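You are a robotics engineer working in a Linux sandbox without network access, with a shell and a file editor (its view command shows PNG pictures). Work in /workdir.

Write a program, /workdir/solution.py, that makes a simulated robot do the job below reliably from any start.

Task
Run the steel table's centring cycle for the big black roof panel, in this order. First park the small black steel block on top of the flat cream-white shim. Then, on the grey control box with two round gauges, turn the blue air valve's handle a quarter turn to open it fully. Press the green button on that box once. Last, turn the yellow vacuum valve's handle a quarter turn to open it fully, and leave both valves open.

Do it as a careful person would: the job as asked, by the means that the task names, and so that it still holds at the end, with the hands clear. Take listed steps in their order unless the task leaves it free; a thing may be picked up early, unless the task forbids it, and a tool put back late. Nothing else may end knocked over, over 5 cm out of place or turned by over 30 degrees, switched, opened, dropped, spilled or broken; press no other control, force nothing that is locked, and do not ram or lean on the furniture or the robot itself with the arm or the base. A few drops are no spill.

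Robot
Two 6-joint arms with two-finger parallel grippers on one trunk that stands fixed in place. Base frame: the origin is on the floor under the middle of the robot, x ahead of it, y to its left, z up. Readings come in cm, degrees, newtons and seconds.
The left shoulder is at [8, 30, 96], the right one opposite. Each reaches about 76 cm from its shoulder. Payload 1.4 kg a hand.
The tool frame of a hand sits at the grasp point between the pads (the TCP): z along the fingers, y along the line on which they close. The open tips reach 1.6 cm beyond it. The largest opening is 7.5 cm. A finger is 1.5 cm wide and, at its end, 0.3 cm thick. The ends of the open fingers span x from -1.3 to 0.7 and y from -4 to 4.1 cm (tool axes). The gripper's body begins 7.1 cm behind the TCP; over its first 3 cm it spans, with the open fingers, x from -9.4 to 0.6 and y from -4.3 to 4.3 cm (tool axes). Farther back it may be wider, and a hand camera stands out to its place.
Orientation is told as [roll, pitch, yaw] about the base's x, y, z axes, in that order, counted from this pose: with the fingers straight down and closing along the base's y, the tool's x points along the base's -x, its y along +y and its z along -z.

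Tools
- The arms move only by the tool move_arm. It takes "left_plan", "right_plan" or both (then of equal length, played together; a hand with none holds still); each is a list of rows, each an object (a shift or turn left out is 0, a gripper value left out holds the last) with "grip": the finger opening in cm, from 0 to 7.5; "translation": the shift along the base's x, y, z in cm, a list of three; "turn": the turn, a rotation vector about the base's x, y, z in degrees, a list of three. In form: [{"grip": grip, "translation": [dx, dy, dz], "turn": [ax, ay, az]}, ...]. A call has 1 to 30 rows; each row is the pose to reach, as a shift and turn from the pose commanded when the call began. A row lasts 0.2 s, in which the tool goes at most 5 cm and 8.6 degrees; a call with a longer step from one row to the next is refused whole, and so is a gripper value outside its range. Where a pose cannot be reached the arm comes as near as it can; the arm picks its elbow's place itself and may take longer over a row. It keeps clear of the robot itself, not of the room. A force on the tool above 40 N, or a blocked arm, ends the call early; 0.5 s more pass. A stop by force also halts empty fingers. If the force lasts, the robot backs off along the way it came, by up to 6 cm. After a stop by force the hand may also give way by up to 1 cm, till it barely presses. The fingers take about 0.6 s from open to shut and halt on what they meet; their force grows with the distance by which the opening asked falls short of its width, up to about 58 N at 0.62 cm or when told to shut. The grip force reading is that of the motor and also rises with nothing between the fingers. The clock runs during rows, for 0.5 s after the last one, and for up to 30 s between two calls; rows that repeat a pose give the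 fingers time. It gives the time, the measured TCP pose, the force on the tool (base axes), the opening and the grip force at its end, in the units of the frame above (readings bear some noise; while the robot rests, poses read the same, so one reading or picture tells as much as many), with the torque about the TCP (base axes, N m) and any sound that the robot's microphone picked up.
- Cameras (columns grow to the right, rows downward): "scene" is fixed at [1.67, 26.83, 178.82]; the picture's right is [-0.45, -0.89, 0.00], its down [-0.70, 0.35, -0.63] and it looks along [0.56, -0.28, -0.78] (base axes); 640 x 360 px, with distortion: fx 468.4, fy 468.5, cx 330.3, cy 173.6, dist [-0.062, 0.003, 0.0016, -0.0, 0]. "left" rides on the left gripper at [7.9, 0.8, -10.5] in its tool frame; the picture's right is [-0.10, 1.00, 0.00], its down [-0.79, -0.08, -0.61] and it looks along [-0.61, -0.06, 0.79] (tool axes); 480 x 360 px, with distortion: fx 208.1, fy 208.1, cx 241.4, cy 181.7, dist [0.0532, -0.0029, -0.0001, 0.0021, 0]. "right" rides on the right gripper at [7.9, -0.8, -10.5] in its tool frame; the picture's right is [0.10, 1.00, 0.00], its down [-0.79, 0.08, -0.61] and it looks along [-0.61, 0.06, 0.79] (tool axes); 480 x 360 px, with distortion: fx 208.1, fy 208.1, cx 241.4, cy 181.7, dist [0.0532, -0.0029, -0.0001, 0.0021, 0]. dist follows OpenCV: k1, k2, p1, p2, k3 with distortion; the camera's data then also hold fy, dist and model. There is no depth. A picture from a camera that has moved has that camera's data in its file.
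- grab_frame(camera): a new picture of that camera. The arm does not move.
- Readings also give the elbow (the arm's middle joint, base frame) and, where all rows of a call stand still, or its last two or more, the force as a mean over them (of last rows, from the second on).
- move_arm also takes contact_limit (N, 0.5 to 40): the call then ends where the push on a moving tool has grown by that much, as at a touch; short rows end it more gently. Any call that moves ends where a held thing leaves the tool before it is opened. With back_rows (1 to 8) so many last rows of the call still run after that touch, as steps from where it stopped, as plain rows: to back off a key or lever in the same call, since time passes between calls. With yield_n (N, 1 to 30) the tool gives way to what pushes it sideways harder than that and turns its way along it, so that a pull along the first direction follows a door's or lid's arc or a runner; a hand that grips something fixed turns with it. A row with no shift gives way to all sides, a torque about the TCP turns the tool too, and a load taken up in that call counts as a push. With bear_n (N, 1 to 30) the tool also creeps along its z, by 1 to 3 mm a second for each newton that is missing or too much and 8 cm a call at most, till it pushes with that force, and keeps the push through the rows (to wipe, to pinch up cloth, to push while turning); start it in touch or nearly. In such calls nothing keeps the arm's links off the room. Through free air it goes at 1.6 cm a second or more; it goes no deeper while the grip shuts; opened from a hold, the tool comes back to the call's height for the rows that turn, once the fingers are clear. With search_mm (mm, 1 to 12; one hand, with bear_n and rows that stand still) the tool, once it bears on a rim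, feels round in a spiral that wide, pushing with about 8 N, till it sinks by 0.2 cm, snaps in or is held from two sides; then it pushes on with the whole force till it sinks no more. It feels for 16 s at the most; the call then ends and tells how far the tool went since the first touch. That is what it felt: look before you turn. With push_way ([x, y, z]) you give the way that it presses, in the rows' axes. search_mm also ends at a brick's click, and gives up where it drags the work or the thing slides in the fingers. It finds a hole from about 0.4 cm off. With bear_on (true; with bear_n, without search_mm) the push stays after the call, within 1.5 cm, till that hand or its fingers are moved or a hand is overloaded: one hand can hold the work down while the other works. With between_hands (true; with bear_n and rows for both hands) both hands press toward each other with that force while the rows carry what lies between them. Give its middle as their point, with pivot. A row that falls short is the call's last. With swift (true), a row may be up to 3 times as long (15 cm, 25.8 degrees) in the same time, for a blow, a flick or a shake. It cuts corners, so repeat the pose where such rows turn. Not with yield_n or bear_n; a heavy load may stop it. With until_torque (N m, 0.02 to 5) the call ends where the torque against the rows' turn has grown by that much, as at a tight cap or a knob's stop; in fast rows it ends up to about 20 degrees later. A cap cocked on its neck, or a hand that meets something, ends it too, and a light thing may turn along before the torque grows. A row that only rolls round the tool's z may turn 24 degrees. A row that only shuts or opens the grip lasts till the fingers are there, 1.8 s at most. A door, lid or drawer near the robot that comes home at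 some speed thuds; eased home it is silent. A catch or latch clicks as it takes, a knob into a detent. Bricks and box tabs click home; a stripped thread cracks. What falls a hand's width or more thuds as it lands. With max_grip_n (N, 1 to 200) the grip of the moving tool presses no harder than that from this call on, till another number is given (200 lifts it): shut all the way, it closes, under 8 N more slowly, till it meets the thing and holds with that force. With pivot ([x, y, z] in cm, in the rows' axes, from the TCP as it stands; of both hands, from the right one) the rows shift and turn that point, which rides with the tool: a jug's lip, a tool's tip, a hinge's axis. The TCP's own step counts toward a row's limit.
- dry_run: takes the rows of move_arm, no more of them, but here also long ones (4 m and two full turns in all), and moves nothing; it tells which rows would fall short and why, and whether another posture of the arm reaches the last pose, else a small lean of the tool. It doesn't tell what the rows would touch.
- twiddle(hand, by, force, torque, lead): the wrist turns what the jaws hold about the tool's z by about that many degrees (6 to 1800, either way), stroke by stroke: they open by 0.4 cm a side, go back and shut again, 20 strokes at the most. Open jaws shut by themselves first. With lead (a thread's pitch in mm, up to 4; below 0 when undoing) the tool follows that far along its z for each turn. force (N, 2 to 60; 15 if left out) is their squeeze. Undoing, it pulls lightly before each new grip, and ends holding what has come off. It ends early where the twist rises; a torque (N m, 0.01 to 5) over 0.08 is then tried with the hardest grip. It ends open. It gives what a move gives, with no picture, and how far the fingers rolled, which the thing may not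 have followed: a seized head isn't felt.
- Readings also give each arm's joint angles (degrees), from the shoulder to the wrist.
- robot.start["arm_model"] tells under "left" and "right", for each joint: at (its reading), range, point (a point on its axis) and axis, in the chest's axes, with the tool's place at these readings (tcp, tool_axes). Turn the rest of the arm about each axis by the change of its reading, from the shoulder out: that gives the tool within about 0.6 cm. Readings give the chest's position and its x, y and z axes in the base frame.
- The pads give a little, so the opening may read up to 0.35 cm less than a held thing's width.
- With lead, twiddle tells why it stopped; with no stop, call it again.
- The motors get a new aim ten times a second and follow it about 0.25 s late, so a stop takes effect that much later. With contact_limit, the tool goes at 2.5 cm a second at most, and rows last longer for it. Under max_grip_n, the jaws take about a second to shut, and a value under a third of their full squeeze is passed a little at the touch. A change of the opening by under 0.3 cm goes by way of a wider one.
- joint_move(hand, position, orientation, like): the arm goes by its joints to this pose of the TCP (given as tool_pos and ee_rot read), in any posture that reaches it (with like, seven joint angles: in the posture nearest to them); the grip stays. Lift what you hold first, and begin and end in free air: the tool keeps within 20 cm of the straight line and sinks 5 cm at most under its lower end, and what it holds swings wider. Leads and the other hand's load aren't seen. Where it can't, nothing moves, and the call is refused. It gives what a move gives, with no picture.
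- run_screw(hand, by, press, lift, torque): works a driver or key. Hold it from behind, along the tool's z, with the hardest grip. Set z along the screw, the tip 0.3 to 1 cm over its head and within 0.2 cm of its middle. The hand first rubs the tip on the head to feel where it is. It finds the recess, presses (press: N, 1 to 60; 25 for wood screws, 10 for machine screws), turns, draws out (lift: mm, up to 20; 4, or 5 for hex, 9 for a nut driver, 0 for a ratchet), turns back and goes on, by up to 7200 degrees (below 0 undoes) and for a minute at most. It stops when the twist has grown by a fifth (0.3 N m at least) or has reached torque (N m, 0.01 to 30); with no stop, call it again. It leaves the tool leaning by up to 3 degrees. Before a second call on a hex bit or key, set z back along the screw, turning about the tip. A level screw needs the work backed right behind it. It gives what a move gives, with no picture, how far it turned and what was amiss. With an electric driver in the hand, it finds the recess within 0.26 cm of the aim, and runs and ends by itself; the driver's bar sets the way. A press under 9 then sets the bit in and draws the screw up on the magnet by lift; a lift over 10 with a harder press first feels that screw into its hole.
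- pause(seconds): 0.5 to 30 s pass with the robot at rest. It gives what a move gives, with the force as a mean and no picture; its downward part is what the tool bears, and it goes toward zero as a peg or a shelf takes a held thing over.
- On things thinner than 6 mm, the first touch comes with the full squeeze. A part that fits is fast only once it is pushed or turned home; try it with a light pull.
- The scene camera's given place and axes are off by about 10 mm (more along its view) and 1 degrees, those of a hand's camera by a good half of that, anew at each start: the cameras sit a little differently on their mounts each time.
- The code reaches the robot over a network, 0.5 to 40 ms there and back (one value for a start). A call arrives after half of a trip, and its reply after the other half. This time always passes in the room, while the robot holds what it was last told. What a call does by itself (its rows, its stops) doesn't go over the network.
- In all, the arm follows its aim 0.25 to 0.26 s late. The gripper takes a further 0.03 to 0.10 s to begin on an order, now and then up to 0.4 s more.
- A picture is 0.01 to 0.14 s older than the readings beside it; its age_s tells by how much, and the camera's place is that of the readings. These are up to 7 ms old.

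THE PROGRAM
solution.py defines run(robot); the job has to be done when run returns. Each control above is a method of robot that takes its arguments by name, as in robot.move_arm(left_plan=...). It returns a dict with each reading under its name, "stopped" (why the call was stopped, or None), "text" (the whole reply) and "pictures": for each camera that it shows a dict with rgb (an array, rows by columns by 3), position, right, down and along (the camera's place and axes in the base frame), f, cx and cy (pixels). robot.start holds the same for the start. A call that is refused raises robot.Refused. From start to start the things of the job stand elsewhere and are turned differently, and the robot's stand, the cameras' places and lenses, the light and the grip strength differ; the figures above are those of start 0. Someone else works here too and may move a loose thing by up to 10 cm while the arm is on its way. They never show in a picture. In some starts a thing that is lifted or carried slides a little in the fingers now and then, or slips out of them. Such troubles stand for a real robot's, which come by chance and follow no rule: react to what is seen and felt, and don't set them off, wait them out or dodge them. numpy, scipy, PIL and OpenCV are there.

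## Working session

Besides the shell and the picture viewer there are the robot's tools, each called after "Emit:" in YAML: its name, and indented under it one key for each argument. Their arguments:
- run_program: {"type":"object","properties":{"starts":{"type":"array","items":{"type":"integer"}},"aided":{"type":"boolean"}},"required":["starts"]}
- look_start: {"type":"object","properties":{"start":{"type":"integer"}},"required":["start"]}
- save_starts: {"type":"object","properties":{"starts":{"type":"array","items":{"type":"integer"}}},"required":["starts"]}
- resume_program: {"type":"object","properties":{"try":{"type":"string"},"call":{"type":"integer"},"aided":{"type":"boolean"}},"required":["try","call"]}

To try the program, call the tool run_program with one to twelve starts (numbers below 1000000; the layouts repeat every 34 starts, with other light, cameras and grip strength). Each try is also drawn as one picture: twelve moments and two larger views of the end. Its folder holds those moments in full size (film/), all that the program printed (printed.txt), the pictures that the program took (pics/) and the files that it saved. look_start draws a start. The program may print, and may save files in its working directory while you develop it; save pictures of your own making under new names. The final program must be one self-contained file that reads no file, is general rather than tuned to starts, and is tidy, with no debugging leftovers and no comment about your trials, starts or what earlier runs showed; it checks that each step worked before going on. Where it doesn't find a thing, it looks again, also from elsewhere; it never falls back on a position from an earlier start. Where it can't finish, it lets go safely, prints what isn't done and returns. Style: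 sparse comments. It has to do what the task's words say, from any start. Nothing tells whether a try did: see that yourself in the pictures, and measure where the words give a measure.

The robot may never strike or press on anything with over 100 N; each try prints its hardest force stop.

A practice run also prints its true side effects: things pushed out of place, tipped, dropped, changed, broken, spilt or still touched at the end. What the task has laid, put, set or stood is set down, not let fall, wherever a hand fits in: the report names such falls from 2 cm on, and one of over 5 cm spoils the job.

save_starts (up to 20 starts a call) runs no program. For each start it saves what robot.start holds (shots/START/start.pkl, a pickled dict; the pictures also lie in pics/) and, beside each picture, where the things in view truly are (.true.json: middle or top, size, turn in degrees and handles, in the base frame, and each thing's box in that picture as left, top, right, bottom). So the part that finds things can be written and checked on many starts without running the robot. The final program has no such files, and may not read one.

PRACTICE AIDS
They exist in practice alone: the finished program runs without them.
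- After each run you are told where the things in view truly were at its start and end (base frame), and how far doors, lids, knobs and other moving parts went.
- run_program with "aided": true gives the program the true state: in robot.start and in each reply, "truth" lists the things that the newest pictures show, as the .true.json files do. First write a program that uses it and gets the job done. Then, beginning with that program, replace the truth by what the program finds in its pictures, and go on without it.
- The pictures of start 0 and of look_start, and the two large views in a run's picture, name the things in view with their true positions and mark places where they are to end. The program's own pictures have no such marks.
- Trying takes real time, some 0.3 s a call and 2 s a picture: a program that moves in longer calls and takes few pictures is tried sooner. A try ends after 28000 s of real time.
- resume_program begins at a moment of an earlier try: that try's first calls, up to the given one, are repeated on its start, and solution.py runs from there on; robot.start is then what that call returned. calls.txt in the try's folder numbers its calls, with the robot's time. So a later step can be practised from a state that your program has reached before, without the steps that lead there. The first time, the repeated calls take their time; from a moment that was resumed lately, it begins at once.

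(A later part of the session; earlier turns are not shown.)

```bash
cd /workdir && wc -l src/*.py dev/spy.py && cat src/a_vision.py src/b_loose.py
```

```text
  322 src/a_vision.py
  107 src/b_loose.py
   72 src/c_camera.py
  148 src/d_arm.py
  104 src/e_plan.py
  425 src/f_job.py
   51 dev/spy.py
 1229 total
"""Runs the table's centring cycle: block onto shim, air valve, green button, vacuum valve."""
import copy
import itertools
from collections import namedtuple

import cv2
import numpy as np
from scipy.ndimage import gaussian_filter1d, map_coordinates, maximum_filter
from scipy.spatial.transform import Rotation

UP = np.array([0.0, 0.0, 1.0])
TABLE = 90.0


class Trouble(Exception):
    pass


# Geometry, in cm and degrees

def turn(vector):
    return Rotation.from_rotvec(np.radians(vector)).as_matrix()


def turn_vector(matrix):
    return np.degrees(Rotation.from_matrix(matrix).as_rotvec())


def yawed(degrees):
    c, s = np.cos(np.radians(degrees)), np.sin(np.radians(degrees))
    return np.array([[c, -s, 0], [s, c, 0], [0, 0, 1]])


def towards(degrees):
    return yawed(degrees)[:, 0]


def bearing(vector):
    return np.degrees(np.arctan2(vector[1], vector[0]))


def span(vector):
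    return np.hypot(vector[0], vector[1])


def wrapped(degrees, period=360):
    return (degrees + period / 2) % period - period / 2


def bar(size, chamfer, centre):
    signs = np.array(list(itertools.product((-1, 1), repeat=3)))
    cuts = chamfer * (1 - np.eye(3))
    return np.vstack([signs * (np.array(size) / 2 - cut) for cut in cuts]) + centre


def ring(x, y, z, radius, count=20):
    a = np.linspace(0, 2 * np.pi, count, endpoint=False)
    return np.c_[x + radius * np.cos(a), y + radius * np.sin(a), np.full(count, z)]


class Pose(namedtuple("Pose", "place yaw")):
    def outer(self, points):
        return np.asarray(points, float) @ yawed(self.yaw).T + self.place

    def inner(self, points):
        return (np.asarray(points, float) - self.place) @ yawed(self.yaw)

    def outer_pose(self, pose):
        return Pose(self.outer(pose.place), pose.yaw + self.yaw)

    def inner_pose(self, pose):
        return Pose(self.inner(pose.place), pose.yaw - self.yaw)


# The things, each in its own frame with z = 0 on the table; the box's origin is under the air valve

Loose = namedtuple("Loose", "name size chamfer channel shades")
Valve = namedtuple("Valve", "name index y channel")
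# shades: of the reflection, the sides, the bevel and the top, against the table's 0
BLOCK = Loose("block", np.array([4.0, 3.0, 2.5]), 0.375, "light", (-0.65, -1.0, -0.45, -0.1))
SHIM = Loose("shim", np.array([5.0, 3.0, 0.8]), 0.12, "cream", (0.05, 0.7, 0.95, 1.0))
AIR = Valve("air valve", 0, 0.0, "blue")
VACUUM = Valve("vacuum valve", 1, -9.5, "yellow")
VALVES = (AIR, VACUUM)
GREEN_BUTTON = np.array([-11.0, 1.5, 7.3])
BOX_MARKS = {"green": (-11, 1.5, 7.1), "red": (-11, -3.5, 7.1), "blue": (-2.2, 0, 9), "yellow": (-2.2, -9.5, 9)}
BOX_BODY = np.array([[-14.7, -15.0, 0.0], [11.0, 5.0, 6.0]])
FREE_TABLE = np.array([[-14.5, -80.0], [18.0, -15.0]])


def box_parts(*angles):
    parts = [(bar((6.42, 1.42, 1.93), 0.31, (-2.17, 0, 8.85)) @ yawed(angle).T + [0, valve.y, 0], valve.channel)
             for valve, angle in zip(VALVES, angles)]
    for y, colour in ((1.5, "green"), (-3.5, "red")):
        parts.append((np.vstack([ring(-11, y, 6.52, 1.17), ring(-11, y, 7.14, 1.17), ring(-11, y, 7.3, 1.01)]), colour))
    for y in (0.5, -10.5):
        parts.append((ring(7.5, y, 7.62, 3.06), "light"))
    for y in (1.5, -3.5, -8.5):
        parts.append((np.array([(x, y + d, 6.02) for x in (-14.15, -12.88) for d in (-2.32, 2.32)]), "light"))
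    return parts


def corners(thing):
    return bar(thing.size, thing.chamfer, (0, 0, thing.size[2] / 2))


def layers(thing):
    """Corners of a thing's reflection, sides, bevel and top."""
    points = corners(thing)
    z, shoulder = points[:, 2], thing.size[2] - thing.chamfer
    lower = points[z < shoulder + 0.01]
    return lower * [1, 1, -0.6], lower, points[z > shoulder - 0.01], points[z > shoulder + 0.01]


# Seeing

Sighting = namedtuple("Sighting", "pose lean angles support")
BLUR = 0.3


def sample(image, uv):
    return map_coordinates(image, [uv[..., 1], uv[..., 0]], order=1, mode="nearest")


def slopes(image, blur):
    return np.gradient(cv2.GaussianBlur(image, (0, 0), blur))[::-1]


class View:
    """A picture and its camera. `lean` is how far the true camera is turned about `pivot` from its reading."""

    def __init__(self, picture):
        rgb = picture["rgb"].astype(np.float32)
        grey = rgb.mean(2, keepdims=True)
        usable = (grey[..., 0] > 20) & (rgb.max(2) < 250)
        if usable.any():
            rgb /= np.median((rgb / (grey + 1e-3))[usable], axis=0)
        self.lens = picture
        self.place = np.array(picture["position"], float)
        self.axes = np.array([picture[k] for k in ("right", "down", "along")], float).T
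        self.pivot = self.place
        self.lean = np.zeros(3)
        self.lean_doubt, self.height_doubt = 1.0, 1.0
        self.hidden = np.zeros(rgb.shape[:2], np.uint8)
        r, g, b = cv2.split(cv2.GaussianBlur(rgb, (0, 0), 0.6))
        self.grey = (r + g + b) / 3
        light, yellow = 60 * np.log(self.grey + 15), (r + g) / 2 - b
        bright = 60 * self.grey / (cv2.GaussianBlur(self.grey, (0, 0), 10) + 15)
        cream = 400 * np.clip(yellow / (self.grey + 20), -0.02, 0.13) + 0.35 * light
        self.channels = {"light": light, "cream": cream, "bright": bright, "dark": -bright, "yellow": yellow, "blue": b - r,
                         "green": g - (r + b) / 2, "red": r - (g + b) / 2}
        self.tints = {colour: (strong - weak) / (self.grey + 20) for colour, strong, weak in (
            ("green", g, np.maximum(r, b)), ("red", r, np.maximum(g, b)),
            ("blue", b, (r + g) / 2), ("yellow", np.minimum(r, g), b))}

    def pixels(self, local):
        lens = self.lens
        depth = np.maximum(local[..., 2], 0.5)
        x, y = (np.clip(local[..., k] / depth, -2, 2) for k in (0, 1))
        k1, k2, p1, p2, k3 = lens.get("dist", np.zeros(5))
        r = x * x + y * y
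        u = x * k + 2 * p1 * x * y + p2 * (r + 2 * x * x)
        v = y * k + 2 * p2 * x * y + p1 * (r + 2 * y * y)
        return np.stack([lens["f"] * u + lens["cx"], lens.get("fy", lens["f"]) * v + lens["cy"]], -1)

    def project(self, points, lean=None):
        as_read = (points - self.pivot) @ turn(self.lean if lean is None else lean) + self.pivot
        return self.pixels((as_read - self.place) @ self.axes)

    @property
    def eye(self):
        return self.pivot + turn(self.lean) @ (self.place - self.pivot)

    def ray(self, uv):
        lens = self.lens
        matrix = np.array([[lens["f"], 0, lens["cx"]], [0, lens.get("fy", lens["f"]), lens["cy"]], [0, 0, 1]])
        xy = cv2.undistortPoints(np.array([[uv]], float), matrix, np.array(lens.get("dist", np.zeros(5)), float))
        ray = turn(self.lean) @ self.axes @ np.append(xy[0, 0], 1)
        return ray / np.linalg.norm(ray)

    def at_height(self, uv, z):
        ray = self.ray(uv)
        return self.eye + ray * (z - self.eye[2]) / min(ray[2], -1e-3)

    def shows(self, uv, margin=2):
        rows, columns = self.hidden.shape
        u, v = np.rint(uv[..., 0]).astype(int), np.rint(uv[..., 1]).astype(int)
        inside = (u >= margin) & (u < columns - margin) & (v >= margin) & (v < rows - margin)
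        return inside & (self.hidden[v.clip(0, rows - 1), u.clip(0, columns - 1)] == 0)

    def hide(self, uv):
        cv2.fillConvexPoly(self.hidden, cv2.convexHull(np.rint(uv).astype(np.int32)), 1)

    def patches(self, colour, level, height):
        """Patches of a colour, as (middle, area in cm2) if they lie at this height."""
        count, _, stats, middles = cv2.connectedComponentsWithStats((self.tints[colour] > level).astype(np.uint8))
        found = []
        for k in range(1, count):
            if stats[k, 4] >= 5:
                place = self.at_height(middles[k], height)
                found.append((place, stats[k, 4] * (np.linalg.norm(place - self.eye) / self.lens["f"]) ** 2))
        return found


def outline(uv, spacing=3.0):
    """Even samples on the convex outline: weights on the vertices, and outward normals."""
    first = cv2.convexHull(uv.astype(np.float32), returnPoints=False)[:, 0]
    second = np.roll(first, -1)
    side = uv[second] - uv[first]
    length = np.linalg.norm(side, axis=1) + 1e-9
    ends = np.cumsum(length)
    count = int(np.clip(ends[-1] / spacing, 20, 48))
    along = (np.arange(count) + 0.5) * ends[-1] / count
    k = np.searchsorted(ends, along)
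    share = (ends[k] - along) / length[k]
    weights = np.zeros((count, len(uv)))
    weights[np.arange(count), first[k]] += share
    weights[np.arange(count), second[k]] += 1 - share
    return weights, np.c_[side[k, 1], -side[k, 0]] / length[k, None]


def find_edges(image, uv, normals, reach, reverse=0.0):
    """Offset and strength of the best fall of the image along each normal; a rise counts `reverse` as much."""
    steps = np.arange(-reach - 1, reach + 1.01, 0.25)
    profile = sample(image, uv[:, None] + steps[:, None] * normals[:, None])
    fall = -4 * gaussian_filter1d(profile, 2, axis=1, order=1, mode="nearest")
    fall = np.maximum(fall, -reverse * fall)
    peak = (fall == maximum_filter(fall, (1, 5))) & (np.abs(steps) <= reach)
    best = (np.sqrt(np.maximum(fall, 0)) * peak * np.exp(-0.7 * (steps / reach) ** 2)).argmax(1)
    rows = np.arange(len(uv))
    return steps[best], fall[rows, best] * peak[rows, best]


def solve(residuals, x, prior, sigma, rounds=3):
    """Robust Gauss-Newton with a Gaussian prior."""
    for _ in range(rounds):
        r = residuals(x)
        jacobian = np.array([residuals(x + 1e-3 * e) - r for e in np.diag(sigma)]).T / 1e-3
        weighted = jacobian.T / (1 + (r / 1.5) ** 2)
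        x = x - sigma * np.linalg.solve(weighted @ jacobian + np.eye(len(x)), weighted @ r + (x - prior) / sigma)
    return x


def fit_outlines(view, parts, x, prior, sigma, reaches, reverse=0.0):
    """Fits x = (place, yaw, lean, handle angles) so that the outlines of parts(*angles) lie on edges."""
    def seen(x, points):
        return view.project(Pose(x[:3], x[3]).outer(points), x[4:7])

    def measure(reach):
        found = []
        for points, channel in parts(*x[7:]):
            uv = seen(x, points)
            weights, normals = outline(uv)
            uv = weights @ uv
            offsets, strength = find_edges(view.channels[channel], uv, normals, reach, reverse)
            found.append((weights, normals, uv + offsets[:, None] * normals, offsets,
                          np.clip(strength / 5, 0, 1), view.shows(uv)))
        return zip(*found)

    def residuals(y):
        points = np.vstack([w @ p for w, (p, _) in zip(weights, parts(*y[7:count]))])
        return (((seen(y, points) - edges) * normals).sum(1) + y[count:][part]) * trust

    # Blur makes each outline seem a little wider or narrower, so each has a margin that is fitted too.
    count, margins = len(x), np.zeros(len(parts(*x[7:])))
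    for reach in reaches:
        weights, normals, edges, _, strength, shown = measure(reach)
        part = np.repeat(np.arange(len(margins)), [len(w) for w in weights])
        normals, edges = np.vstack(normals), np.vstack(edges)
        trust = np.concatenate(strength) * np.concatenate(shown) * 3 / reach
        x = solve(residuals, np.r_[x, margins], np.r_[prior, margins], np.r_[sigma, margins + BLUR])[:count]
    *_, offsets, strength, shown = measure(2.5)
    support = [(s * v / (1 + d ** 2)).sum() / max(v.sum(), 0.6 * len(v)) for d, s, v in zip(offsets, strength, shown)]
    return Sighting(Pose(x[:3], x[3]), x[4:7], x[7:], np.array(support))


def handle_line(valve, angle):
    return np.array([0, valve.y, 9.2]) - np.outer((2, 3, 4, 4.8), towards(angle))


def fit_box(view, pose, angles, doubt, slide=30):
    """Lays the box's colours over the picture, then fits its edges. `doubt` is that of its place and yaw."""
    steps = np.arange(-slide, slide + 1)
    shifts = np.stack(np.meshgrid(steps, steps), -1).reshape(-1, 1, 2)

    def tint(colour, points, shift):
        uv = view.project(pose.outer(points)) + shift
        return (sample(view.tints[colour], uv).clip(0, 0.3) * view.shows(uv)).mean(-1)

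    score = sum(tint(colour, ring(*BOX_MARKS[colour], 0.7, 6), shifts) for colour in ("green", "red"))
    for valve in VALVES:
        score += tint(valve.channel, np.vstack([ring(0, valve.y, 9.2, 0.4, 6), handle_line(valve, angles[valve.index])]), shifts)
    shift = shifts[(score - 1e-3 * np.linalg.norm(shifts[:, 0], axis=1)).argmax(), 0]
    angles = [max(range(0, 91, 3), key=lambda a: tint(valve.channel, handle_line(valve, a), shift) - 2e-4 * abs(a - angle))
              for valve, angle in zip(VALVES, angles)]
    middle = pose.outer([-5, -4, 8])
    moved = view.eye + view.ray(view.project(middle) + shift) * np.linalg.norm(middle - view.eye) - middle
    prior = np.r_[pose.place, pose.yaw, view.lean, angles]
    sigma = np.r_[doubt[0], doubt[0], view.height_doubt, doubt[1], np.full(3, view.lean_doubt), 10, 10]
    reach = np.clip(1.1 * view.lens["f"] / np.linalg.norm(middle - view.eye), 4, 12)
    return fit_outlines(view, box_parts, prior + np.r_[moved, np.zeros(6)], prior, sigma, np.geomspace(reach, 2, 5))


def find_box(view):
    """Finds the box by the layout of its coloured controls."""
    marks = {colour: [place for place, area in view.patches(colour, 0.16, TABLE + mark[2])
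                      if 1 < area < 45 and span(place) < 110]
             for colour, mark in BOX_MARKS.items()}
    guesses = []
    for a, b in itertools.combinations(marks, 2):
        known = np.subtract(BOX_MARKS[b], BOX_MARKS[a])
        for p, q in itertools.product(marks[a], marks[b]):
            if abs(span(q - p) - span(known)) < 2:
                yaw = wrapped(bearing(q - p) - bearing(known))
                pose = Pose((p + q - yawed(yaw) @ np.add(BOX_MARKS[a], BOX_MARKS[b])) / 2, yaw)
                misses = [min([span(m - pose.outer(BOX_MARKS[c])) for m in marks[c]] + [3.0]) for c in marks]
                guesses.append((sum(misses), pose))
    guesses.sort(key=lambda guess: guess[0])
    fits = [fit_box(view, pose, (0, 0), (3, 10), 6) for _, pose in guesses[:3]]
    best = max(fits, key=lambda fit: fit.support.mean(), default=None)
    return best if best and best.support.mean() > 0.5 else None


def sketch(view, thing, pose, middle, zoom, half):
    """How the thing would look, and the pixels that count, in a patch round `middle`."""
    fine = 3
    drawing = np.zeros((fine * (2 * half + 1),) * 2, np.float32)
    counts = np.zeros(drawing.shape, np.uint8)
    for k, (points, shade) in enumerate(zip(layers(thing), thing.shades)):
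        uv = ((view.project(pose.outer(points)) - middle) * zoom + half) * fine + 1
        hull = cv2.convexHull(np.rint(uv).astype(np.int32))
        cv2.fillConvexPoly(drawing, hull, shade)
        if k == 0:
            drawing = cv2.blur(drawing, (4 * fine + 1,) * 2)
        else:
            cv2.fillConvexPoly(counts, hull, 1)
    counts = cv2.dilate(counts[1::fine, 1::fine].copy(), cv2.getStructuringElement(cv2.MORPH_ELLIPSE, (9, 9)))
    return cv2.blur(drawing, (fine + 2,) * 2)[1::fine, 1::fine], counts.astype(np.float32)


def matches(view, thing, place, yaws, scales, reach):
    """For each yaw and scale, the pose within `reach` of a place whose sketch correlates best, the best first."""
    rise = UP * thing.size[2] / 2
    centre, per_cm, half = place + rise, 6, 26
    distance = np.linalg.norm(centre - view.eye)
    middle, zoom = view.project(centre), per_cm * distance / view.lens["f"]
    steps = np.arange(-half - int(reach * per_cm), half + int(reach * per_cm) + 1) / zoom
    uv = middle + np.stack(np.meshgrid(steps, steps), -1)
    shown = view.shows(uv, 0).astype(np.float32)
    image = sample(view.channels[thing.channel], uv).astype(np.float32)
    image = (image - image.mean()) * shown
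    found = []
    for yaw, scale in itertools.product(yaws, scales):
        pose = Pose(view.eye + (centre - view.eye) * scale - rise, yaw)
        drawing, counts = sketch(view, thing, pose, middle, zoom, half)
        n, i, ii, d, dd, both = (cv2.matchTemplate(a, b, cv2.TM_CCORR) for a, b in (
            (shown, counts), (image, counts), (image ** 2, counts),
            (shown, counts * drawing), (shown, counts * drawing ** 2), (image, counts * drawing)))
        n = n + 1
        spread = np.maximum(ii - i * i / n + 40 * n, 1) * np.maximum(dd - d * d / n, 5)
        score = (both - i * d / n) / np.sqrt(spread) * np.minimum(n / (0.7 * counts.sum() + 1), 1)
        row, column = np.unravel_index(score.argmax(), score.shape)
        centre_seen = view.eye + view.ray(uv[row + half, column + half]) * distance * scale
        found.append((score.max() - 0.3 * abs(scale - 1), Pose(centre_seen - rise, yaw)))
    return sorted(found, key=lambda match: -match[0])


def has_colour(view, thing, pose):
    uv = view.project(pose.outer(corners(thing)))
    rim = outline(uv)[0] @ uv
    inside = np.vstack([rim.mean(0) + share * (rim - rim.mean(0)) for share in (0.25, 0.5, 0.72)])
    inside = inside[view.shows(inside)]
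    if len(inside) < 15:
        return False
    yellow, grey = sample(view.tints["yellow"], inside), sample(view.grey, inside)
    if thing is BLOCK:
        return np.percentile(yellow, 70) < 0.13
    return np.median(yellow) < 0.25 and np.percentile(grey, 80) > 40


def fit_loose(view, thing, pose, level):
    """Refines a pose on the edges of a thing that stands at about this level."""
    parts = ([(corners(thing), "dark"), (layers(thing)[3], "bright")] if thing is BLOCK else
             [(corners(thing), "cream"), (layers(thing)[2], "bright")])
    prior = np.r_[pose.place[:2], level, pose.yaw, view.lean]
    sigma = np.r_[3, 3, view.height_doubt, 20, np.full(3, view.lean_doubt)]
    start = np.r_[pose.place, pose.yaw, view.lean]
    reach = np.clip(0.45 * view.lens["f"] / np.linalg.norm(pose.place - view.eye), 2.5, 6)
    fit = fit_outlines(view, lambda: parts, start, prior, sigma, np.geomspace(reach, 1.5, 4), reverse=0.3)
    leaning = copy.copy(view)
    leaning.lean = fit.lean
    likeness = matches(leaning, thing, fit.pose.place, [fit.pose.yaw], [1], 0.2)[0][0]
    misfit = ((fit.pose.place[2] - level) / view.height_doubt) ** 2 + (((fit.lean - view.lean) / view.lean_doubt) ** 2).sum()
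    support = likeness * (0.25 + 0.75 * fit.support.mean()) * has_colour(leaning, thing, fit.pose) - 0.003 * misfit
    return fit._replace(support=support)


def sight_near(view, thing, place, yaw=None, reach=1.5, tries=8):
    scales = 1 + np.linspace(-1, 1, 7) * min(3 / np.linalg.norm(place - view.eye), 0.2)
    found = matches(view, thing, place, range(0, 180, 10), scales, reach)
    starts = []
    for _, pose in found:
        if len(starts) < tries and all(abs(wrapped(pose.yaw - other.yaw, 180)) > 15
                                       or span(pose.place - other.place) > 0.09 * span(pose.place - view.eye)
                                       for other in starts):
            starts.append(pose)
    if yaw is not None:
        starts += [Pose(place, yaw)] + [pose for _, pose in matches(view, thing, place, [yaw], (0.96, 1, 1.04), reach)]
    return max((fit_loose(view, thing, pose, place[2]) for pose in starts), key=lambda fit: fit.support)


def search_table(view, thing, box, near=None, radius=14.0, most=3):
    """Sightings of a thing on the free table, the best first."""
    low, high = FREE_TABLE
    rough = []
    for x, y in itertools.product(np.arange(low[0] + 1.5, high[0], 4), np.arange(high[1] - 2, low[1], -4)):
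        place = box.outer([x, y, 0])
        if (near is None or span(place - near) < radius) and view.shows(view.project(place)):
            score, pose = matches(view, thing, place, (0, 45, 90, 135), [1], 2.4)[0]
            spot = view.at_height(view.project(pose.place), box.place[2])
            inner = box.inner(spot)[:2]
            if np.all(inner > low - 1) and np.all(inner < high) and has_colour(view, thing, pose):
                rough.append((score, spot))
    spots = []
    for score, spot in sorted(rough, key=lambda guess: -guess[0]):
        if score > 0.4 and len(spots) < most and all(span(spot - other) > 3 for other in spots):
            spots.append(spot)
    return sorted((sight_near(view, thing, spot, reach=1.0) for spot in spots), key=lambda fit: -fit.support)
```

```bash
cd /workdir && cat src/c_camera.py src/d_arm.py src/e_plan.py
```

```text
# The hand: points in the tool frame, a finger's y counted from its pad

FINGERS_DOWN = np.diag([-1.0, 1.0, -1.0])
WIDE_OPEN = 7.5
TIP = np.array([0.35, 0.0, 1.45])
FRONT_EDGE = np.array([-1.3, 0.0, 1.2])
FINGER = np.array([(0.7, 0.3, 1.45), (-1.3, 0.3, 1.2), (0.8, 0.65, -1.3), (-2.7, 0.5, -1.0), (0.8, 1.5, -3.3),
                   (-4.6, 0.6, -3.3), (0.8, 2.3, -5.0), (0.8, 2.3, -7.0), (-3.0, 2.3, -7.0), (-8.0, 0.5, -7.0)])
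FINGER_EDGES = [((0.79, 0.15, 1.2), (0.79, 0.62, -1.34), 6), ((0.79, 0.62, -1.34), (0.79, 1.89, -4.4), 8),
                ((-2.63, 0.03, -1.01), (-4.54, 0.14, -3.3), 8), ((0.79, -0.12, 0.0), (0.79, 0.24, -5.0), 6),
                ((0.79, 0.08, 1.2), (0.79, 0.18, 1.2), 3)]


def hand_axes(heading, tilt):
    return yawed(heading) @ turn([0, -tilt, 0]) @ FINGERS_DOWN


def both_fingers(points, opening):
    return [(points + [0, opening / 2, 0]) * [1, side, 1] for side in (1, -1)]


class HandCamera:
    """A hand's camera, whose true place on the hand is measured from the open fingers in its pictures."""

    def __init__(self, picture, tcp, axes):
        view = View(picture)
        self.place, self.axes = axes.T @ (view.place - tcp), axes.T @ view.axes
        self.error = np.zeros(6)
        self.fingers = [view.channels["light"]]

    def pixels(self, view, points, error):
        return view.pixels((points - self.place - error[:3]) @ (turn(error[3:]) @ self.axes))

    def calibrate(self, view):
        self.fingers.append(view.channels["light"])
        image = np.mean(self.fingers, axis=0)
        line = np.vstack([np.linspace(a, b, 2 * n + 1)[1::2] for a, b, n in FINGER_EDGES])
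        ahead = line + 0.01 * np.vstack([np.tile(np.subtract(b, a), (n, 1)) for a, b, n in FINGER_EDGES])
        points, ahead = (np.vstack(both_fingers(p, WIDE_OPEN)) for p in (line, ahead))
        none = np.zeros(6)
        along = self.pixels(view, ahead, none) - self.pixels(view, points, none)
        normals = along[:, ::-1] * [1, -1] / np.linalg.norm(along, axis=1, keepdims=True)
        error = self.error
        if len(self.fingers) <= 4:
            steps = np.arange(-2.2, 2.21, 0.1)
            shifts = np.stack(np.meshgrid(steps, steps[7:-7], steps), -1).reshape(-1, 3)
            uv = self.pixels(view, points - shifts[:, None], none)
            gx, gy = (sample(g, uv) for g in slopes(image, 0.5))
            score = np.minimum(np.abs(gx * normals[:, 0] + gy * normals[:, 1]), 3.6).mean(1)
            error = np.r_[shifts[score.argmax()], 0, 0, 0]
        for reach in (4, 3, 2, 2):
            uv = self.pixels(view, points, error)
            offsets, strength = find_edges(image, uv, normals, reach, reverse=1.0)
            edges, trust = uv + offsets[:, None] * normals, np.clip(strength / 2.5, 0, 1) * 4 / reach
            error = solve(lambda e: ((self.pixels(view, points, e) - edges) * normals).sum(1) * trust,
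                          error, none, np.r_[0.6, 0.4, 0.6, 0.4, 0.4, 0.4])
        self.error = error

    def view(self, picture, opening):
        view = View(picture)
        if opening > WIDE_OPEN - 0.1:
            self.calibrate(view)
        view.tool = view.axes @ self.axes.T
        view.pivot = view.place - view.tool @ self.place
        view.place = view.place + view.tool @ self.error[:3]
        view.axes = view.tool @ turn(self.error[3:]) @ self.axes
        for finger in both_fingers(np.vstack([FINGER + [0, 0.1, 0], FINGER * [1, 0, 1] - [0, 0.15, 0]]), opening):
            view.hide(self.pixels(view, finger, self.error))
        view.hide(self.pixels(view, bar((10, 9, 1), 0, (-4.2, 0, -7)), self.error))
        return view


# Moving

Stance = namedtuple("Stance", "tcp heading tilt")
Posture = namedtuple("Posture", "slack elbow wrist")
TRAVEL_HEIGHT = TABLE + 15
WRIST_STOP = 86.0


class Arm:
    """One arm. Places are in its own readings; `box` and `lean` tie those to what its camera sees."""

    def __init__(self, robot, side):
        self.robot, self.side = robot, side
        self.base = np.array([6.0, 30.0 if side == "left" else -30.0, 96.0])
        self.reply = robot.start
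        self.aim, self.aim_axes = self.tcp, self.axes
        self.camera = HandCamera(robot.start["pictures"][side], self.tcp, self.axes)
        self.lean_ahead, self.box, self.knows_box = np.zeros(3), None, False
        self.sounds = ""

    @property
    def tcp(self):
        return np.array(self.reply[self.side + "_tool_pos"], float)

    @property
    def axes(self):
        return Rotation.from_euler("xyz", self.reply[self.side + "_ee_rot"], degrees=True).as_matrix() @ FINGERS_DOWN

    @property
    def opening(self):
        return self.reply[self.side + "_opening"]

    @property
    def true_axes(self):
        return turn(self.lean(self.tcp)) @ self.axes

    @property
    def heading(self):
        return bearing(self.true_axes[:, 1]) - 90

    def way_to(self, point):
        return bearing(point - self.base)

    def lean(self, tcp):
        return yawed(self.way_to(tcp)) @ self.lean_ahead

    def adopt(self, box):
        self.box, self.lean_ahead, self.knows_box = box.pose, yawed(-self.way_to(self.tcp)) @ box.lean, True

    def command_axes(self, stance):
        return turn(self.lean(stance.tcp)).T @ hand_axes(stance.heading, stance.tilt)

    def posture(self, tcp, axes):
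        """How far the arm is from full stretch, its elbow's bend and its wrist's pitch."""
        upper, fore = 26.4, 25.22
        wrist = tcp - 16.63 * axes[:, 2] - 4.4 * axes[:, 0] - self.base
        fingers = yawed(-bearing(wrist)) @ axes[:, 2]
        pitch = np.arctan2(-fingers[2], fingers[0])
        out, up = span(wrist) - 2 - 7.4 * np.cos(pitch), wrist[2] + 7.4 * np.sin(pitch)
        length = np.hypot(out, up)
        bend = np.arccos(np.clip((length ** 2 + fore ** 2 - upper ** 2) / (2 * length * fore), -1, 1))
        return Posture(upper + fore - length, 2 * np.degrees(bend), np.degrees(pitch - np.arctan2(out, up) - bend) + 76.2)

    def within_reach(self, tcp, axes, way, slack):
        """The pose, drawn back along a way and tilted outward as far as the arm needs."""
        for _ in range(300):
            posture = self.posture(tcp, axes)
            if posture.wrist > WRIST_STOP:
                axes = turn(0.3 * np.cross(towards(self.way_to(tcp)), UP)) @ axes
            elif posture.slack < slack:
                tcp = tcp - 0.07 * towards(way)
            else:
                break
        return tcp, axes

    def above(self, stance, rise, back=0.0):
        tcp = stance.tcp + rise * UP - back * towards(stance.heading)
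        way = self.way_to(tcp) + np.clip(wrapped(stance.heading - self.way_to(tcp)), -45, 45)
        return stance._replace(tcp=self.within_reach(tcp, self.command_axes(stance), way, 0.8)[0])

    def move(self, tcp, axes=None, grip=None, pace=3.0, dwell=0):
        """A straight move that starts and ends gently, the slower the more the elbow has to swing."""
        tcp, axes = self.within_reach(tcp, self.aim_axes if axes is None else axes, self.way_to(tcp), 0.15)
        shift, twist = tcp - self.aim, turn_vector(axes @ self.aim_axes.T)
        swing = abs(self.posture(tcp, axes).elbow - self.posture(self.aim, self.aim_axes).elbow)
        needed = max(np.linalg.norm(shift), swing / 2, np.linalg.norm(twist) / 3) / pace
        count = int(np.clip(np.ceil(max(needed, np.linalg.norm(twist) / 5)), 1, 30 - dwell))
        shares = (1 - np.cos(np.pi * np.minimum(np.arange(1, count + dwell + 1) / count, 1))) / 2
        rows = [{"translation": (share * shift).tolist(), "turn": (share * twist).tolist()} for share in shares]
        if grip is not None:
            rows[0]["grip"] = float(grip)
        self.reply = self.robot.move_arm(**{self.side + "_plan": rows})
        self.sounds += str(self.reply.get("heard") or "")
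        fell_short = self.reply["stopped"] or f"{self.side} hand out of reach" in self.reply["text"]
        self.aim, self.aim_axes = (self.tcp, self.axes) if fell_short else (tcp, axes)
        if self.reply["stopped"]:
            raise Trouble(f"the {self.side} arm was stopped: {self.reply['stopped']}")

    def go(self, stance, **options):
        self.move(stance.tcp, self.command_axes(stance), **options)

    def shift_to(self, stance, **options):
        """Moves by what the readings lack, so that the arm's present sag and lag carry over."""
        self.move(self.aim + stance.tcp - self.tcp, self.command_axes(stance) @ self.axes.T @ self.aim_axes, **options)

    def settle(self, tcp, level, below, above):
        """Corrects the place till it is within `level` sideways and these bounds in height."""
        for _ in range(5):
            miss = tcp - self.tcp
            miss = miss * [span(miss) > level, span(miss) > level, 0.8 * (not -above < miss[2] < below)]
            if not miss.any():
                break
            self.move(self.aim + np.clip(miss, -1.2, 1.2), pace=0.4)

    def rise(self):
        if self.aim[2] < TRAVEL_HEIGHT - 1:
            self.move(*self.within_reach(np.r_[self.aim[:2], TRAVEL_HEIGHT], self.aim_axes, self.way_to(self.aim), 1.0), pace=2)

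    def travel(self, stance, grip=None):
        """Goes to a stance over the top of everything on the table."""
        self.rise()
        high = self.above(stance, max(TRAVEL_HEIGHT - stance.tcp[2], 0))
        self.go(high, grip=grip)
        if high.tcp[2] > stance.tcp[2]:
            self.go(stance, pace=1.5)

    def rest_stance(self):
        return Stance(np.array([32, self.base[1], TRAVEL_HEIGHT]), 0, 25)

    def withdraw(self):
        if span(self.aim - self.rest_stance().tcp) > 1:
            self.travel(self.rest_stance())

    def overlook(self, point, back=18.0, height=22.0):
        """Takes the camera to where it looks down on a point, and returns the view."""
        way = self.way_to(point)
        out = np.clip(span(point - self.base) - back, 24, 44)
        self.travel(Stance(np.r_[(self.base + out * towards(way))[:2], TABLE + height], way, 32), WIDE_OPEN)
        return self.look()

    def look(self):
        picture = self.robot.grab_frame(camera=self.side)["pictures"][self.side]
        view = self.camera.view(picture, self.opening)
        view.lean = self.lean(self.tcp)
        view.lean_doubt, view.height_doubt = (1.2, 0.4) if self.knows_box else (3.0, 0.6)
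        return view


# Planning. A hold is the block's foot in the tool frame, its yaw from the hand's heading, and the hand's tilt.

Hold = namedtuple("Hold", "foot yaw tilt")
Obstacle = namedtuple("Obstacle", "place radius height")
HOPELESS = 40.0
PUSH_RADIUS, PUSH_HEIGHT = 3.8, 7.5
HAND_EDGES = [(0, 1), (0, 2), (1, 3), (2, 4), (3, 5), (4, 6), (6, 7), (7, 8), (5, 8), (5, 6)]
FINGER_SHELL = np.vstack([np.linspace(FINGER[a], FINGER[b], 4) for a, b in HAND_EDGES])
HAND_BODY = bar((10, 8.6, 3), 0, (-4.4, 0, -8.6))[:8]
CAMERA_BODY = np.vstack([bar((2.3, 3.8, 2.3), 0, (8.7, 0, -11.5))[:8], [(5, 0, -11.5)]])


def dread(gap, least, scale):
    return 3 * np.exp(-max(gap - least, -1) / scale) + HOPELESS * (gap < least)


def gap_to(points, solid):
    return np.maximum(solid[0] - points, points - solid[1]).max(1).min()


def hand_points(arm, stance, opening):
    """The fingers, the gripper's body and last the camera, in the box's frame."""
    points = np.vstack(both_fingers(FINGER_SHELL, opening) + [HAND_BODY, CAMERA_BODY])
    return arm.box.inner(stance.tcp + points @ hand_axes(stance.heading, stance.tilt).T)


def reach_cost(arm, stance):
    askew = abs(wrapped(stance.heading - arm.way_to(stance.tcp)))
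    posture = arm.posture(stance.tcp, arm.command_axes(stance))
    slack = min(posture.slack, (WRIST_STOP - posture.wrist) / 4)
    return dread(slack, 0.3, 1.0) + (askew / 50) ** 4 + HOPELESS * (askew > 70)


def stance_cost(arm, stance, opening, obstacles):
    cost = reach_cost(arm, stance)
    if cost < HOPELESS:
        points = hand_points(arm, stance, opening)
        cost += dread(gap_to(points, BOX_BODY), 0.1, 0.5) + dread(points[-len(CAMERA_BODY):, 2].min(), 0.2, 0.5)
        for place, radius, height in obstacles:
            gap = np.maximum(np.linalg.norm((points - place)[:, :2], axis=1) - radius, points[:, 2] - height).min()
            cost += 1.5 * np.exp(-max(gap, -1) / 0.7)
    return cost


def width_between(hold):
    yaw = np.radians(hold.yaw)
    return abs(BLOCK.size[0] * np.sin(yaw)) + abs(BLOCK.size[1] * np.cos(yaw))


def room_for(hold):
    return min(width_between(hold) + 2.0, WIDE_OPEN)


def holding(hold, foot, heading, extra_tilt=0):
    """The stance that has the block's foot at a place."""
    tilt = hold.tilt + extra_tilt
    return Stance(foot - hand_axes(heading, tilt) @ hold.foot, heading, tilt)


def holds():
    for yaw, tilt, (ahead, tips) in itertools.product((0, 90), (30, 35, 40, 44, 47, 50, 52), ((0.2, 0.5), (0.9, 0.7))):
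        axes = hand_axes(0, tilt)
        yield Hold(axes.T @ [ahead, 0, (axes @ TIP)[2] - tips], yaw, tilt), 0.02 * (tilt - 30) + 0.6 * ahead + yaw / 300


def best_pick(arm, hold, block, obstacles):
    """(cost, heading from the block's yaw); a hand a little askew turns the block as it closes."""
    options = []
    for side, askew in itertools.product((0, 180), (0, -7, 7, -14, 14, -21, 21)):
        stance = holding(hold, block.place, block.yaw - hold.yaw + side + askew)
        opening = room_for(hold._replace(yaw=hold.yaw - askew / 2))
        options.append((stance_cost(arm, stance, opening, obstacles) + (askew / 10) ** 2, side + askew - hold.yaw))
    return min(options)


def best_place(arm, hold, target, obstacles, lengthwise=1.0):
    """(cost, heading from the target's yaw, extra tilt); the block had best lie along the shim."""
    options = []
    for across, extra in itertools.product(range(-180, 180, 6), (0, 3)):
        heading = target.yaw + across - hold.yaw
        if abs(wrapped(heading - arm.way_to(target.place))) < 75:
            cost = stance_cost(arm, holding(hold, target.place, heading, extra), room_for(hold), obstacles)
            options.append((cost + 0.3 * extra + lengthwise * 0.025 * abs(wrapped(across, 180)), across - hold.yaw, extra))
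    return min(options)


def best_push(arm, valve):
    """Heading and tilt with which the shut fingers can sweep a handle round, pushing with their side or front."""
    radial = arm.way_to(arm.box.outer([0, valve.y, 0]))
    options = []
    for heading, tilt in itertools.product(radial + np.arange(-45, 21, 5), range(36, 47, 2)):
        cost = max(reach_cost(arm, pushing(arm, valve, angle, PUSH_HEIGHT, heading, tilt)) for angle in (-45, 20, 60, 100))
        backwards = max(abs(wrapped(arm.box.yaw - 90 - heading)) - 85, 0)
        options.append((cost + 0.05 * (tilt - 36) + (backwards / 25) ** 2 + 0.003 * abs(heading - radial), heading, tilt))
    return min(options)


def pushing(arm, valve, angle, height, heading, tilt):
    """The stance with the fingers' front edge at an angle round a valve, and their tips at a height."""
    axes = hand_axes(heading, tilt)
    offset = np.r_[(axes @ FRONT_EDGE)[:2], (axes @ TIP)[2]]
    return Stance(arm.box.outer([0, valve.y, height] - PUSH_RADIUS * towards(angle)) - offset, heading, tilt)
```

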